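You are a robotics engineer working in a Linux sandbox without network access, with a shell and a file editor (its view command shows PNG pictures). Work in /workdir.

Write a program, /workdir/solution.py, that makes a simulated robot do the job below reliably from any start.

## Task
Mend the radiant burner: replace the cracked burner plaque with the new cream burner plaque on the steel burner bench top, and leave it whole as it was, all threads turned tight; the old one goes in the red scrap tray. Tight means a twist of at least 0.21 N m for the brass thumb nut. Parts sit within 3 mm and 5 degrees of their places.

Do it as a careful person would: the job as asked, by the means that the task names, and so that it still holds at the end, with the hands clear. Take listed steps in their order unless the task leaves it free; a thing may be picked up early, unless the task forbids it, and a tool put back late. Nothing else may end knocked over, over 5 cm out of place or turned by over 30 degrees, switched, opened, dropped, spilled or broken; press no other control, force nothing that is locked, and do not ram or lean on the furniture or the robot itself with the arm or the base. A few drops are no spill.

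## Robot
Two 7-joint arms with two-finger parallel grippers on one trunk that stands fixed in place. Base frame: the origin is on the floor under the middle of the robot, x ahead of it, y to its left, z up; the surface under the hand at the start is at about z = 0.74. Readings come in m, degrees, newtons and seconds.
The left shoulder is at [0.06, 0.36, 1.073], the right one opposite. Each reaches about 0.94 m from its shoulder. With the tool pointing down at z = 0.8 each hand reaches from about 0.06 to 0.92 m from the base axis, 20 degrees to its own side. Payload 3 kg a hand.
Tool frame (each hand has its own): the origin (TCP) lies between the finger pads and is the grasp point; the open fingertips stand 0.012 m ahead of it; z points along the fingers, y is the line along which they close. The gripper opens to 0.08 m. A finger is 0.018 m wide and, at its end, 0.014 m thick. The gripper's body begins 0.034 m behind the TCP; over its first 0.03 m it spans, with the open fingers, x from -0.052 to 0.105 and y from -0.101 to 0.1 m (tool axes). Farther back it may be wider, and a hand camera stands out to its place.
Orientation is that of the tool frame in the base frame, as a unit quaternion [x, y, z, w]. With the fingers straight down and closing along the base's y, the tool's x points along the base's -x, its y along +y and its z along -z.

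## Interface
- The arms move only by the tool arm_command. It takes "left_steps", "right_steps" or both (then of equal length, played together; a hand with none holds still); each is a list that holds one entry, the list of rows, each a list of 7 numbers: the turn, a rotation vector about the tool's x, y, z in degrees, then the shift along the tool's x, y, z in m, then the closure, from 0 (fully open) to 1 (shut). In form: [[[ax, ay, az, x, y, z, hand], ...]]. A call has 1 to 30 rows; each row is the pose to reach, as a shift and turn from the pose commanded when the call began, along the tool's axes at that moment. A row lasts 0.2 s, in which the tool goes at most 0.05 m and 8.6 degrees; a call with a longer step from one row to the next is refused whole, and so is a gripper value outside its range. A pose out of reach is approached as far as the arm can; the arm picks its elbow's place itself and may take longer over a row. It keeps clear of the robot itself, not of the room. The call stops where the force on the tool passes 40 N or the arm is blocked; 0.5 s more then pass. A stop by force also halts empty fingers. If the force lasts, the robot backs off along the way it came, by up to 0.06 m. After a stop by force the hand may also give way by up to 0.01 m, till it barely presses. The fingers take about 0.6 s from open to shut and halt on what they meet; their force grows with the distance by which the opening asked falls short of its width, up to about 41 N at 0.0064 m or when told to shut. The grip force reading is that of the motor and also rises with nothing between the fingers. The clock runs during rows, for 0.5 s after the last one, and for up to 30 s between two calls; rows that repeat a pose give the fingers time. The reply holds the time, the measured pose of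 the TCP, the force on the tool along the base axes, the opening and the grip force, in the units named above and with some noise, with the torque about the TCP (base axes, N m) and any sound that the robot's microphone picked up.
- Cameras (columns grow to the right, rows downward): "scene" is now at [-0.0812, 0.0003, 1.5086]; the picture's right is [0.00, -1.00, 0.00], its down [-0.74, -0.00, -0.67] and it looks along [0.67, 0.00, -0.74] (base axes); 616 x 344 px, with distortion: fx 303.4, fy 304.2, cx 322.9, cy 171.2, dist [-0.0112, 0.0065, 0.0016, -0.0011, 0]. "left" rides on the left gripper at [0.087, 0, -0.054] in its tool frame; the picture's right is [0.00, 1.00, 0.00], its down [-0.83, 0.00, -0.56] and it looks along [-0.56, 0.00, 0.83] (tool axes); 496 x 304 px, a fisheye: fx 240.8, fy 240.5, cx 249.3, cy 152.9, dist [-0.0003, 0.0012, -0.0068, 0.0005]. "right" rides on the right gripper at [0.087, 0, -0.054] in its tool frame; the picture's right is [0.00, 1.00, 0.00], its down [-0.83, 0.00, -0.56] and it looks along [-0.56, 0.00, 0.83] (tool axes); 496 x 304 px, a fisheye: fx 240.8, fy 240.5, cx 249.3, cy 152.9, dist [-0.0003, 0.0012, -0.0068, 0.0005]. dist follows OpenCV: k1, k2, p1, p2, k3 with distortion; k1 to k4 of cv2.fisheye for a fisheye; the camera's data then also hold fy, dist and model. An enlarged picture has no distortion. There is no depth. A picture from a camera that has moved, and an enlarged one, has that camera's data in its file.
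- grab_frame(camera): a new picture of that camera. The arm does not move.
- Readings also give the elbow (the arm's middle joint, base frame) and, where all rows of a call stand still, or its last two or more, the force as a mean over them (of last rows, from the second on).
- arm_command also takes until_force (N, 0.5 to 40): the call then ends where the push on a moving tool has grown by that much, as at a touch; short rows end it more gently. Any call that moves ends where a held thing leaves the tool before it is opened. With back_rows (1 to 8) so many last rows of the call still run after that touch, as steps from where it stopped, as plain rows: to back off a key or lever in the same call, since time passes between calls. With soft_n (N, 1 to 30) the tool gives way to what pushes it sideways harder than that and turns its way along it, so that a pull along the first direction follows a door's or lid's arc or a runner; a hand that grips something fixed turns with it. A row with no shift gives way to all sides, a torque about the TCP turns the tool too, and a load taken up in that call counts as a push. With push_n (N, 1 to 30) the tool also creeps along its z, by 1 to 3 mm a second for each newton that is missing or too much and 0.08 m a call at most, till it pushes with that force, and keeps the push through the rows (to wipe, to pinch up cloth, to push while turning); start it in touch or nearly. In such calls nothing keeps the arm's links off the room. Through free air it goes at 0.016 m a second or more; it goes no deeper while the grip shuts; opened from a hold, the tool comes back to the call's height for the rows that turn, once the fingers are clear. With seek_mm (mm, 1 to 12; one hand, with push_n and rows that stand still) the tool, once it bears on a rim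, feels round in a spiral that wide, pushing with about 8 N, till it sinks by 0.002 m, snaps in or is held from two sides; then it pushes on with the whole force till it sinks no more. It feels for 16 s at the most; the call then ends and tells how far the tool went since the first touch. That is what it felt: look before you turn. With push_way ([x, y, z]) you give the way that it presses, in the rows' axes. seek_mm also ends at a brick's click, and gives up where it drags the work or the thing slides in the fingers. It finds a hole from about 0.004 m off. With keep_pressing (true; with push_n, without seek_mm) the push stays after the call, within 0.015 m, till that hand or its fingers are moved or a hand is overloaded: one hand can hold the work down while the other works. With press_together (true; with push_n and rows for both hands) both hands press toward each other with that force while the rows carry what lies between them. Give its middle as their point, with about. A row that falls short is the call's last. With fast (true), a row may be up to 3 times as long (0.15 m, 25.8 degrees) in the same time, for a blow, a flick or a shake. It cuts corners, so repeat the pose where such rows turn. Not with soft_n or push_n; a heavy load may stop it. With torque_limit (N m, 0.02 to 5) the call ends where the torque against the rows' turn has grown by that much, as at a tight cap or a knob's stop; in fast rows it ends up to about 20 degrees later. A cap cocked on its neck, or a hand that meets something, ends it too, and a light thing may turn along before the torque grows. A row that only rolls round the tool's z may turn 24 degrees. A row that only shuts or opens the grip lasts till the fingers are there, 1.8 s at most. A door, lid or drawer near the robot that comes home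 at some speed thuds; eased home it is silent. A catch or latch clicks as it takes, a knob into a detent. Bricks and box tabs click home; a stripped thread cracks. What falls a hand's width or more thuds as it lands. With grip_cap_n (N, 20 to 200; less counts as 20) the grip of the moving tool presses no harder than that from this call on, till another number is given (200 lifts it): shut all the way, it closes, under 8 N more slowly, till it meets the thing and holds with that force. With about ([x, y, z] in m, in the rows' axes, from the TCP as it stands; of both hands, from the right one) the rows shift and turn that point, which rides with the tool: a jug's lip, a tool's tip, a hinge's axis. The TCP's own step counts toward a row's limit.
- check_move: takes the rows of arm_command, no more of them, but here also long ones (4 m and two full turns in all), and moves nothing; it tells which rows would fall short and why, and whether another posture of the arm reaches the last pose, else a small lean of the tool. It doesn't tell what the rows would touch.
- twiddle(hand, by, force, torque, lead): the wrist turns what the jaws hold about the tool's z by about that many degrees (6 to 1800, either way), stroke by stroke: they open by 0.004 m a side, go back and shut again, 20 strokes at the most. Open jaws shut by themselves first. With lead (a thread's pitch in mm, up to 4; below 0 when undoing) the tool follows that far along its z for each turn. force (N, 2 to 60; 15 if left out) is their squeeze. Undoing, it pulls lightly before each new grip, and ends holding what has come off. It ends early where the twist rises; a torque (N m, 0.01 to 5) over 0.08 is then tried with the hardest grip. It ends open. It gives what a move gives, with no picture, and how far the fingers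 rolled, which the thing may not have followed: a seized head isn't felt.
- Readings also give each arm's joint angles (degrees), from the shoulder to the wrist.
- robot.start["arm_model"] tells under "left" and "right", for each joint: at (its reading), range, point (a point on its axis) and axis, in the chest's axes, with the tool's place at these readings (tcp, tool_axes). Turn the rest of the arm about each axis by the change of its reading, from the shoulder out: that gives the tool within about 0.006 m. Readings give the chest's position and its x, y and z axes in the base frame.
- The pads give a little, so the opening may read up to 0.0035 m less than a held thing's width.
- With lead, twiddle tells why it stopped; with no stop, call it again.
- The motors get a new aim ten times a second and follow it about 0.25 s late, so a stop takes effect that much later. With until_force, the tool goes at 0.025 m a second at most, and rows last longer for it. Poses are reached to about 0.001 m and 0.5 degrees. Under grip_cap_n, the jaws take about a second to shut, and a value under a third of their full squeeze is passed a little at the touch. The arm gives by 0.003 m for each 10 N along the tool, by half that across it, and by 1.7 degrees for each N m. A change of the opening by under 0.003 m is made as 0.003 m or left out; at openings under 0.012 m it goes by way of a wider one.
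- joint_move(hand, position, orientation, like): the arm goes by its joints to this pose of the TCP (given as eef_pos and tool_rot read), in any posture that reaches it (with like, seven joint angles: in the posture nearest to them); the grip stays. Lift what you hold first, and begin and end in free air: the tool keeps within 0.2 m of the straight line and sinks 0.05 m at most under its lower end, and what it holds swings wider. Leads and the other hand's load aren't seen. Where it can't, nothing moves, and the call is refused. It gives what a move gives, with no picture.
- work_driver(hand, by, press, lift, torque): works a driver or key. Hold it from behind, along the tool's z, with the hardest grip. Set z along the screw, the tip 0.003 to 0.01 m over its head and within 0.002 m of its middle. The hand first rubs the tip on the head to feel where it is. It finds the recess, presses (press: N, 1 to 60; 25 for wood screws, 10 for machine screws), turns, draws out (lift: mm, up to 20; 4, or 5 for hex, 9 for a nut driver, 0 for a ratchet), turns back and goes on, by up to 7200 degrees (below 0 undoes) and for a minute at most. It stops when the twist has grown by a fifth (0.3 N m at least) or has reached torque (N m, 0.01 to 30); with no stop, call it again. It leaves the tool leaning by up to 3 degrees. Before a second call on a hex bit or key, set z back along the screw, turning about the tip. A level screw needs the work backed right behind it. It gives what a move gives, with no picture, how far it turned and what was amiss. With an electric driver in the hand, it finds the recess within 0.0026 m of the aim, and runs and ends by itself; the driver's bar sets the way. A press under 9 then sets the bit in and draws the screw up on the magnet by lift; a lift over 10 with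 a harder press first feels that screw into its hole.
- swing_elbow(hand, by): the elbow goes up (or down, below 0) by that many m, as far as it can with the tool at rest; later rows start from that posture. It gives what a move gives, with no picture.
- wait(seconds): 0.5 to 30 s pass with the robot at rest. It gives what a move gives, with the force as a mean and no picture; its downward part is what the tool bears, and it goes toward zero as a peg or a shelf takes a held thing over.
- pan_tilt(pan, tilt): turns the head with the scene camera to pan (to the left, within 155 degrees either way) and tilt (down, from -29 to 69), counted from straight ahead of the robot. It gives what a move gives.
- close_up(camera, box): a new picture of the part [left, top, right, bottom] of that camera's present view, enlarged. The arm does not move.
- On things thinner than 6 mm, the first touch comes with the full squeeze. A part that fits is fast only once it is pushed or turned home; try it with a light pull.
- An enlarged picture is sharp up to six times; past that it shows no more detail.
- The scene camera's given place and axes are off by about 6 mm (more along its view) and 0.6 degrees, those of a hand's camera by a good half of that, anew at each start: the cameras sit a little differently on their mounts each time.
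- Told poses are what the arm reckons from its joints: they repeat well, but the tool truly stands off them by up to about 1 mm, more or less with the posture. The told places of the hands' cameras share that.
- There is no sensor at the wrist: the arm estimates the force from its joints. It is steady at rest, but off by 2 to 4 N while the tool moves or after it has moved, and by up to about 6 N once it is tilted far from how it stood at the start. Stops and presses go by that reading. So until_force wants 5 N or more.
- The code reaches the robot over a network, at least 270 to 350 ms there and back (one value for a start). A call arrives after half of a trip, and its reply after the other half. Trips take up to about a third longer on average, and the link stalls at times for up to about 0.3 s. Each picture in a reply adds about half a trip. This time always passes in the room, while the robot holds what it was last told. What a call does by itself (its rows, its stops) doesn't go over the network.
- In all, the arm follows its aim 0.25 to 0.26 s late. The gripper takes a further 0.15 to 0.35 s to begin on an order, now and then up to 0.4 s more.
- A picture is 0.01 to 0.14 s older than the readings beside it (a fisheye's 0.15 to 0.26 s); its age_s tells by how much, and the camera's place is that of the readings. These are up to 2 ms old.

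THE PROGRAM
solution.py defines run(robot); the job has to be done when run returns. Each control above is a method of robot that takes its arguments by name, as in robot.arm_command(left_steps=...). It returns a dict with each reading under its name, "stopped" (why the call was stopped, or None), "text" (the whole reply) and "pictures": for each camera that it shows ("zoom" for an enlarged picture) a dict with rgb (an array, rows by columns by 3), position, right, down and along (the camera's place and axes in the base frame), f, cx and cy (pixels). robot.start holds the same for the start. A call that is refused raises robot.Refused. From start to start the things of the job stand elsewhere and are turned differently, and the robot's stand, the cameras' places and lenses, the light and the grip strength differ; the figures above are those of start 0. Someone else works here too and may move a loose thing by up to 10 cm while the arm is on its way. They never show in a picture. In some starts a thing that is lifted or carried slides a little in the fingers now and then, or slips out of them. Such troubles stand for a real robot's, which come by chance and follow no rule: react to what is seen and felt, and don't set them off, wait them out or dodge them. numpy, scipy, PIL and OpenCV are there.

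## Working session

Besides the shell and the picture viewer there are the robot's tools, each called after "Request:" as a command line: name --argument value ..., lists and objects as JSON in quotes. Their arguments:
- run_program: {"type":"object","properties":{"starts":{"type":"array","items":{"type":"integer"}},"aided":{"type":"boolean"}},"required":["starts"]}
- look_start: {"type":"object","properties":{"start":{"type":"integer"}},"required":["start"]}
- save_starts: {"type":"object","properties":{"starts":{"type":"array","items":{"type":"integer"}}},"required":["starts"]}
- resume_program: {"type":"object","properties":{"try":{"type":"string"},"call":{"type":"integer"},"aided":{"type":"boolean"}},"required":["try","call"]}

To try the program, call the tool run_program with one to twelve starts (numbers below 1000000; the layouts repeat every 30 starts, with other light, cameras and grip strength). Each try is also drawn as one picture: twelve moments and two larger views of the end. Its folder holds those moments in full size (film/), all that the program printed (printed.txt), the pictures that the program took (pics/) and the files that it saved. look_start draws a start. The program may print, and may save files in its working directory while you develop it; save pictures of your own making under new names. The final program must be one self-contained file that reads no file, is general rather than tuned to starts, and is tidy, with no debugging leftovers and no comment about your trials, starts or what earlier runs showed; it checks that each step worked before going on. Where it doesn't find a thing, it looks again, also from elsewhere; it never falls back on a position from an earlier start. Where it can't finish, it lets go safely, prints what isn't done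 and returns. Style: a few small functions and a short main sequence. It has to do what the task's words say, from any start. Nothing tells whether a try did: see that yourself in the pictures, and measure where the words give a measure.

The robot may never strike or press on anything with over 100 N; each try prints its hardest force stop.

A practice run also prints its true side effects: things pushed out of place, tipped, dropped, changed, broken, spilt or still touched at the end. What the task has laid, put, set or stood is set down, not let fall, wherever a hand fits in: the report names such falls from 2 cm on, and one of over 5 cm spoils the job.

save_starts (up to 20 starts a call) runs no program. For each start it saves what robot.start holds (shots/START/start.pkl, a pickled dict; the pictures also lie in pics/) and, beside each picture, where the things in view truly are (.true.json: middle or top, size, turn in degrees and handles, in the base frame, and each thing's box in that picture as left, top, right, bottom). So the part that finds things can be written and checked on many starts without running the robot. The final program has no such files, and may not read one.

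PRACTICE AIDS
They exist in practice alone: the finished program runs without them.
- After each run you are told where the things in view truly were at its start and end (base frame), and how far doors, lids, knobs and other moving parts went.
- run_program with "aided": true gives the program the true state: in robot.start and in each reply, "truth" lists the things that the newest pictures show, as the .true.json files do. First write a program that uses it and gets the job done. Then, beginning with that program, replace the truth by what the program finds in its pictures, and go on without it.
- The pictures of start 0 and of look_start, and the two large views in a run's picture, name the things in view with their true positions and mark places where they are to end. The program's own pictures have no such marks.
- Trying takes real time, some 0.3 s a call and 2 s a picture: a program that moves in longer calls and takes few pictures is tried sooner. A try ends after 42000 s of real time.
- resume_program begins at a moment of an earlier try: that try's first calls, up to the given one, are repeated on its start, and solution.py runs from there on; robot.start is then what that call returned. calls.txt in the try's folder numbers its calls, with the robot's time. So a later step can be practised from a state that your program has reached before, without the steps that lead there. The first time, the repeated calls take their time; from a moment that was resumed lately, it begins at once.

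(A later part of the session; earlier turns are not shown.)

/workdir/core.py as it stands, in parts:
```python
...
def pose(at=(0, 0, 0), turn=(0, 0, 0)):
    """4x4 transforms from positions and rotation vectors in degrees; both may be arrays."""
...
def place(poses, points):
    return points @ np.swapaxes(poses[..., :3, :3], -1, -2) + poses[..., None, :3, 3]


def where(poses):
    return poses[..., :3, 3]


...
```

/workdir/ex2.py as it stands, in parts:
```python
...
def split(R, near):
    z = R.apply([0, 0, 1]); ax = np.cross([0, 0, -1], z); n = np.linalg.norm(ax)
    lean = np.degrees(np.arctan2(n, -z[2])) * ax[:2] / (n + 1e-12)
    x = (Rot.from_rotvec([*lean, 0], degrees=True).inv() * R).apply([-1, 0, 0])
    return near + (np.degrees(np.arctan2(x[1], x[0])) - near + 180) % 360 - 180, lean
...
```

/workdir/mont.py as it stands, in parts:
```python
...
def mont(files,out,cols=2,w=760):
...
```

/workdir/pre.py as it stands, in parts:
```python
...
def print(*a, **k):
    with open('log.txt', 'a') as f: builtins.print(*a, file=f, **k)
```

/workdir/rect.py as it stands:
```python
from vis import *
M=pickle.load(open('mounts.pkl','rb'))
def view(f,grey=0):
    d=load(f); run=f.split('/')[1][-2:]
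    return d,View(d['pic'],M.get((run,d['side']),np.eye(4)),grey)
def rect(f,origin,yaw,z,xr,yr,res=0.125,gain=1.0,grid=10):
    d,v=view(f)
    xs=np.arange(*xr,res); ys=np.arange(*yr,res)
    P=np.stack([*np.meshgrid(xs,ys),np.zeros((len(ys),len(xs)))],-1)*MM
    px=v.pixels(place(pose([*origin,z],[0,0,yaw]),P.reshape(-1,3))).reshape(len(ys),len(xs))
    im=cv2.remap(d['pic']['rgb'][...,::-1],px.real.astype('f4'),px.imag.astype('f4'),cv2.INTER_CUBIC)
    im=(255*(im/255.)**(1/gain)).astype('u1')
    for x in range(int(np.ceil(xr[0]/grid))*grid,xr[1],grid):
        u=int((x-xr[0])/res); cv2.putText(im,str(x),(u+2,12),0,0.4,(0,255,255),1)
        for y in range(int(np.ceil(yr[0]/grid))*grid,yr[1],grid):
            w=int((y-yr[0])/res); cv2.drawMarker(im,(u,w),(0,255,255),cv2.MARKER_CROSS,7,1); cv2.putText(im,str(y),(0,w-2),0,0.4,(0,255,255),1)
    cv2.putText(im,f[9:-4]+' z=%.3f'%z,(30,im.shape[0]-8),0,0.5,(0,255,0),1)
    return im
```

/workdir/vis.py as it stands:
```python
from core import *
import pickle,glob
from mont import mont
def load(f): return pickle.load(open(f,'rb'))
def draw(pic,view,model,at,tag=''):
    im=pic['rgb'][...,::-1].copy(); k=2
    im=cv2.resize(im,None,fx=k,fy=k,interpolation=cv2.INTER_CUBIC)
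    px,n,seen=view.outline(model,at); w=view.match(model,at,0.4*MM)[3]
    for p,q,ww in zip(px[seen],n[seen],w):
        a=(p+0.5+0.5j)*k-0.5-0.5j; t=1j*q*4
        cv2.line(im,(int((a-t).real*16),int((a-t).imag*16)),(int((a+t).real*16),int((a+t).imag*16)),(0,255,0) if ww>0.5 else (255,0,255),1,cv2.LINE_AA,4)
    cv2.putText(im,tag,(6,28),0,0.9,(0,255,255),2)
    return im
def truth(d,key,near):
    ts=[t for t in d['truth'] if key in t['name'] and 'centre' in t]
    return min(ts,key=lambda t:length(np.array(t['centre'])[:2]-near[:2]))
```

View /tmp/m.png

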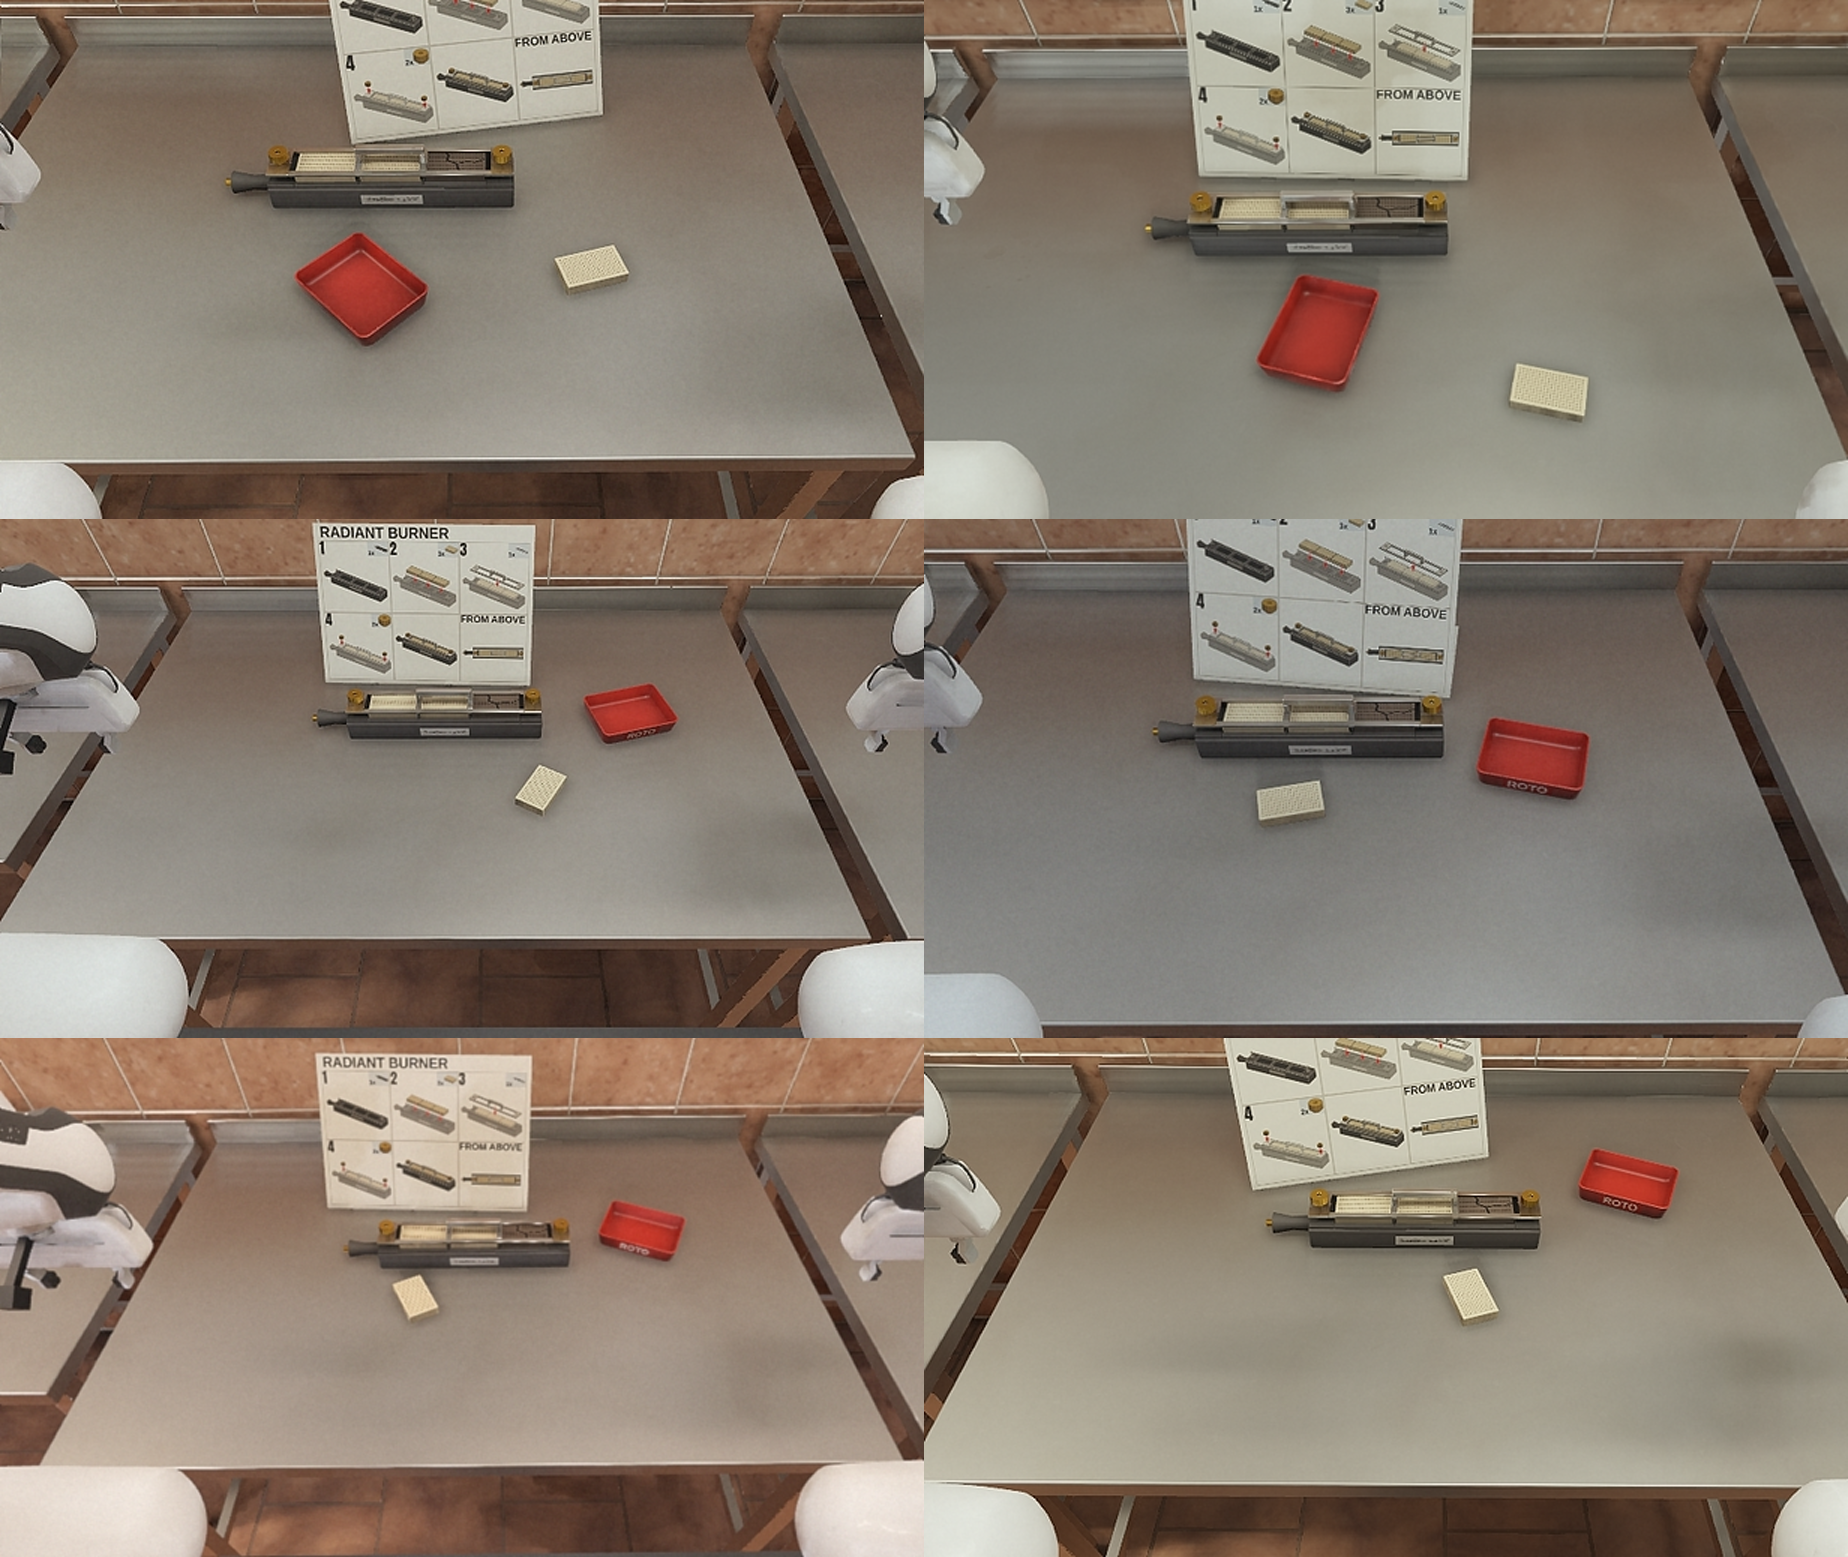

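```bash
cd /workdir; cat > m1.py <<'E'
from rect import *
ims=[]
for r in ('35','30'):
  R=f'runs/016_start{r}/'
  f=sorted(glob.glob(R+'d0??_new.pkl'))[1]
  d,v=view(f); t=truth(d,'cream',d['p']); print(t)
  ims.append(rect(f,t['centre'][:2],t['yaw'],0.758,(-50,50),(-32,32),res=0.11,grid=10))
for r in ('35','30'):
  R=f'runs/016_start{r}/'
  f=sorted(glob.glob(R+'d0??_stud.pkl'))[0]
  ims.append(cv2.resize(load(f)['pic']['rgb'][...,::-1],(900,600)))
for r in ('35','30'):
  R=f'runs/016_start{r}/'
  f=sorted(glob.glob(R+'d0??_new_in.pkl'))[0]
  ims.append(cv2.resize(load(f)['pic']['rgb'][...,::-1],(900,600)))
mont(ims,'/tmp/m.png',2,900)
E
python m1.py
```

```text
{'name': 'cream burner plaque', 'centre': [0.492, 0.004, 0.749], 'size': [0.088, 0.054, 0.018], 'yaw': -48.0, 'tilt': 0, 'foot_top_z': [0.74, 0.758]}
{'name': 'cream burner plaque', 'centre': [0.559, -0.143, 0.749], 'size': [0.088, 0.054, 0.018], 'yaw': 106.0, 'tilt': 0, 'foot_top_z': [0.74, 0.758]}
```

View /tmp/m.png

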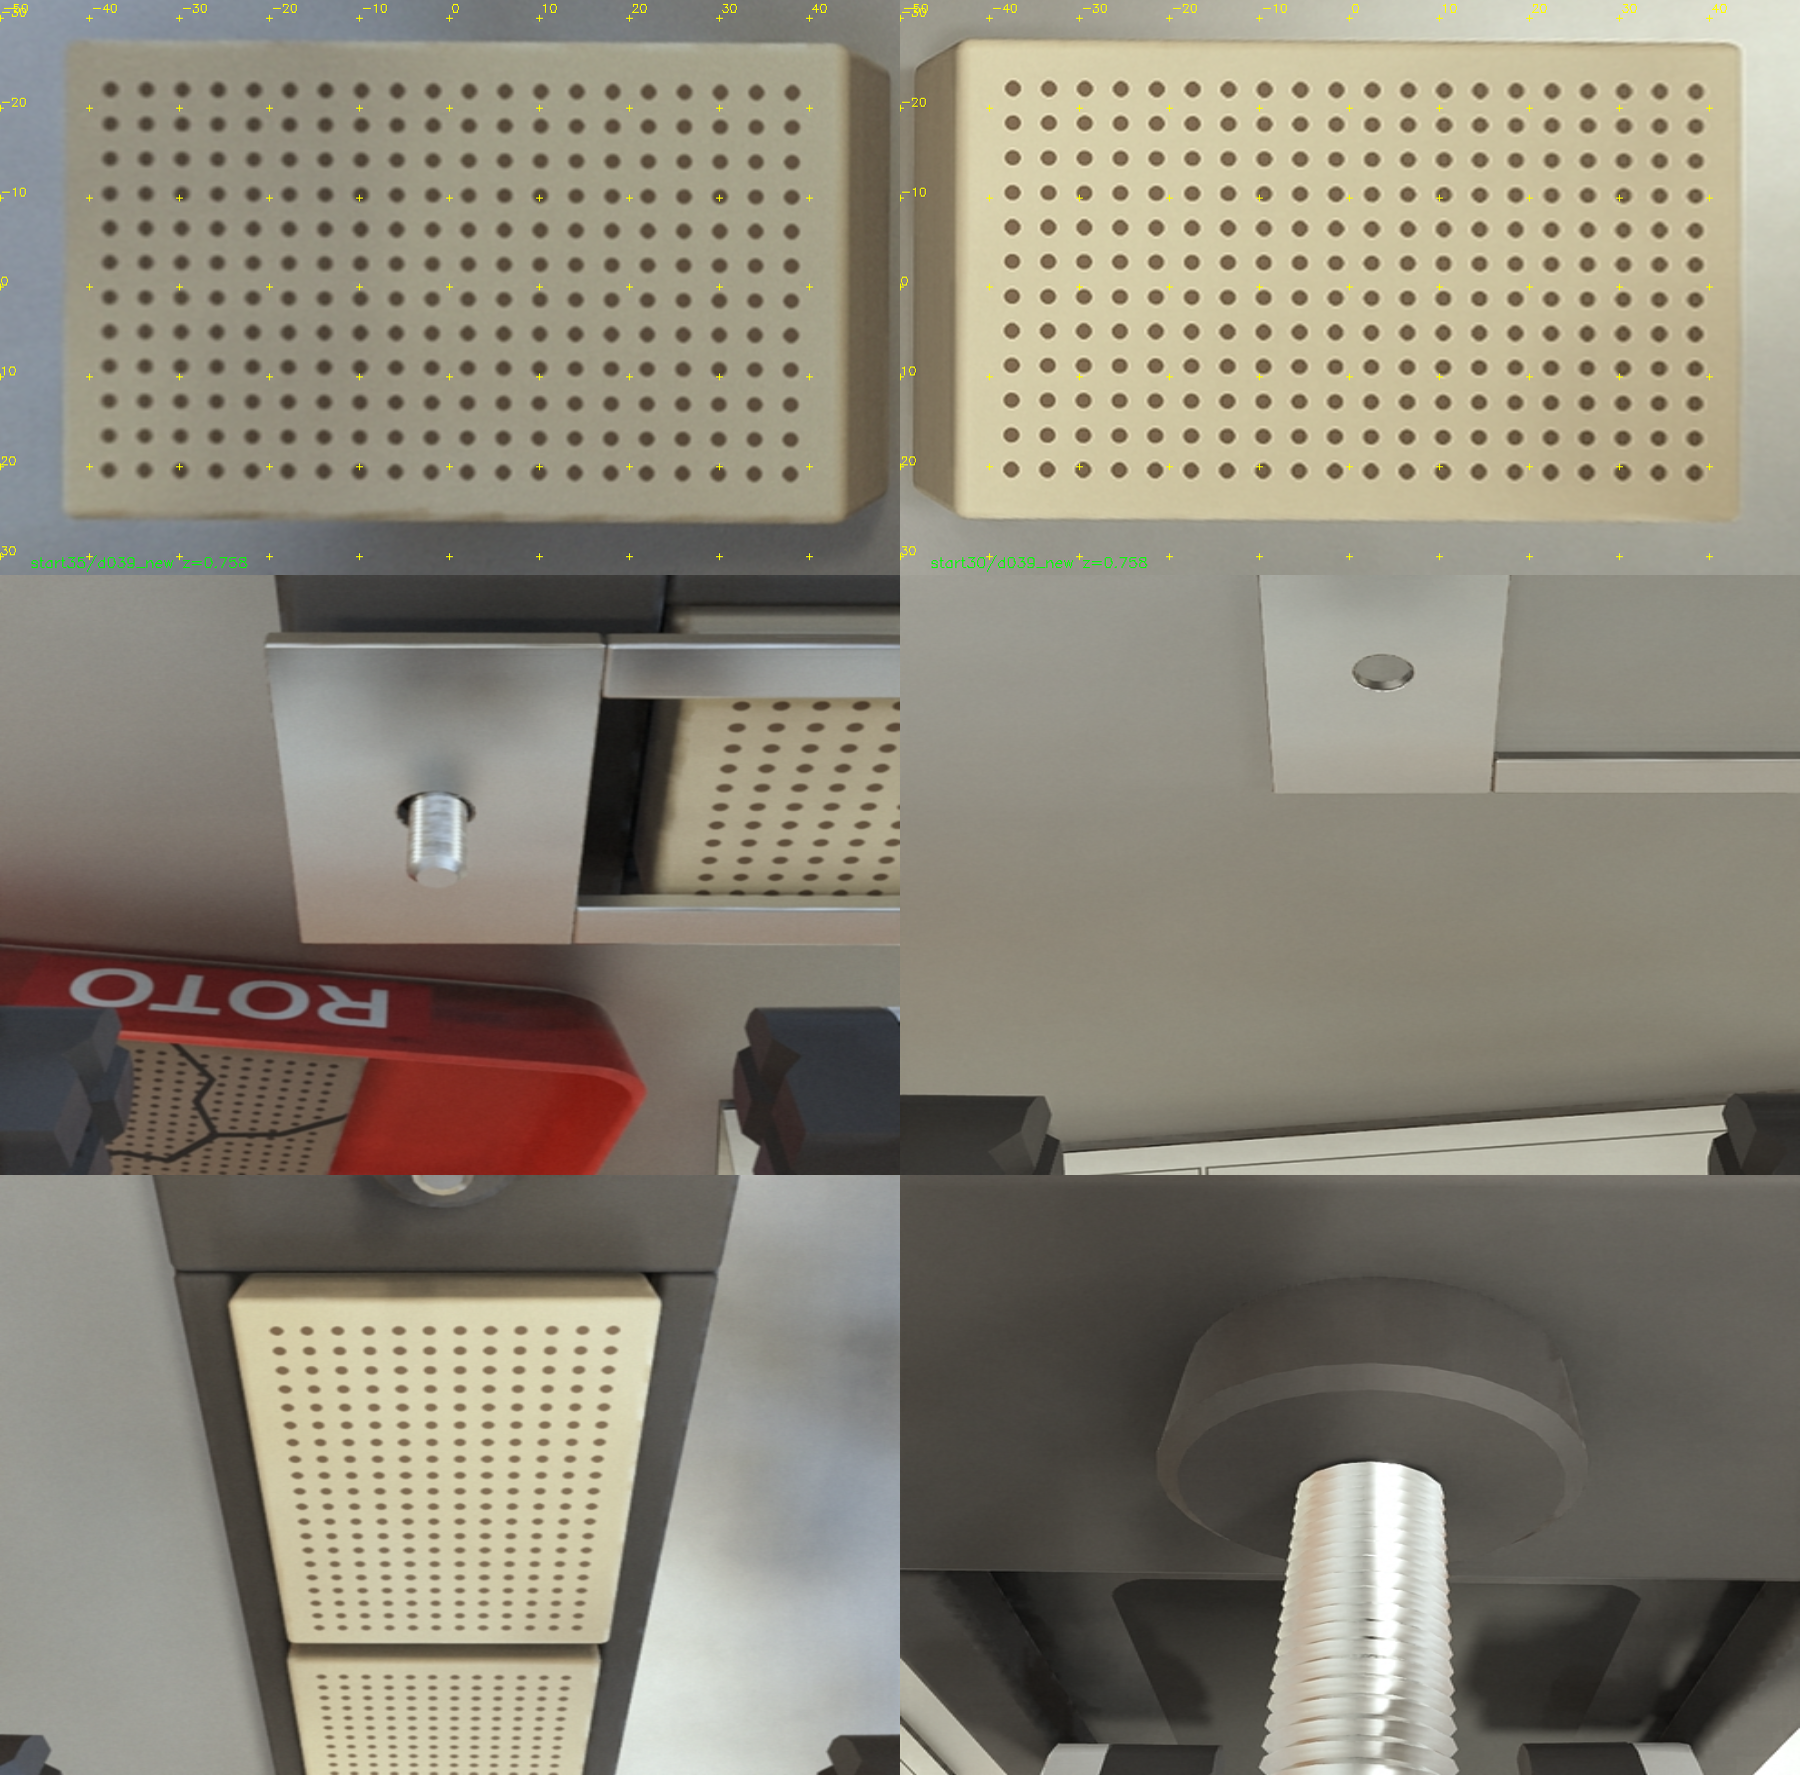

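```bash
cd /workdir; cat > m1.py <<'E'
from rect import *
import rect as RC
class Fish(View):
    def pixels(self, points):
        p = (points - where(self.camera)) @ self.camera[:3, :3]
        q=p[...,0]+1j*p[...,1]; th=np.arctan2(abs(q),p[...,2])
        return self.centre + self.f*th*(1-0.0003*th**2+0.0012*th**4-0.0068*th**6)*q/(abs(q)+1e-9)
def view2(f,grey=0):
    d=load(f); run=f.split('/')[1][-2:]
    return d,(Fish if d['pic']['rgb'].shape[:2]==(304,496) else View)(d['pic'],M.get((run,d['side']),np.eye(4)),grey)
RC.view=view2
ims=[]
for r in ('35','39'):
  R=f'runs/016_start{r}/'
  f=sorted(glob.glob(R+'d0??_tray.pkl'))[0]
  d,v=view2(f); t=[t for t in d['truth'] if 'tray' in t['name']][0]
  ims.append(RC.rect(f,t['top'][:2],t['yaw'],0.772,(-90,90),(-70,70),res=0.2,grid=10,gain=1.3))
# burner front and end faces from the scene zoom
def plane(f,T,xr,yr,res):
    d,v=view2(f); xs=np.arange(*xr,res); ys=np.arange(*yr,res)[::-1]
    P=np.stack([*np.meshgrid(xs,ys),np.zeros((len(ys),len(xs)))],-1)*MM
    px=v.pixels(place(T,P.reshape(-1,3))).reshape(len(ys),len(xs))
    im=cv2.remap(d['pic']['rgb'][...,::-1],px.real.astype('f4'),px.imag.astype('f4'),cv2.INTER_CUBIC)
    im=(255*(im/255.)**(1/1.5)).astype('u1')
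    for x in range(int(np.ceil(xr[0]/20))*20,xr[1],20):
        u=int((x-xr[0])/res); cv2.putText(im,str(x),(u+2,12),0,0.35,(0,255,255),1)
        for y in range(int(np.ceil(yr[0]/10))*10,yr[1],10):
            w=int((yr[1]-y)/res); cv2.drawMarker(im,(u,w),(0,255,255),cv2.MARKER_CROSS,3,1); cv2.putText(im,str(y),(0,w-2),0,0.35,(0,255,255),1)
    return im
for r in ('35','39'):
  R=f'runs/016_start{r}/'
  f=sorted(glob.glob(R+'d0??_frame_bench0.pkl'))[0]; d=load(f); c=[t for t in d['truth'] if 'body' in t['name']][0]['centre']
  B=pose([c[0],c[1]-0.036,0.74],[0,0,-90])
  ims.append(plane(f,B@pose([0,-0.038,0],[90,0,0]),(-270,200),(-20,100),0.52))
  f=sorted(glob.glob(R+'d0??_scenez.pkl'))[1]
  ims.append(plane(f,B@pose([0,-0.038,0],[90,0,0]),(-270,200),(-20,140),0.52))
mont(ims,'/tmp/m.png',2,900)
E
python m1.py
```

```text
(no output)
```

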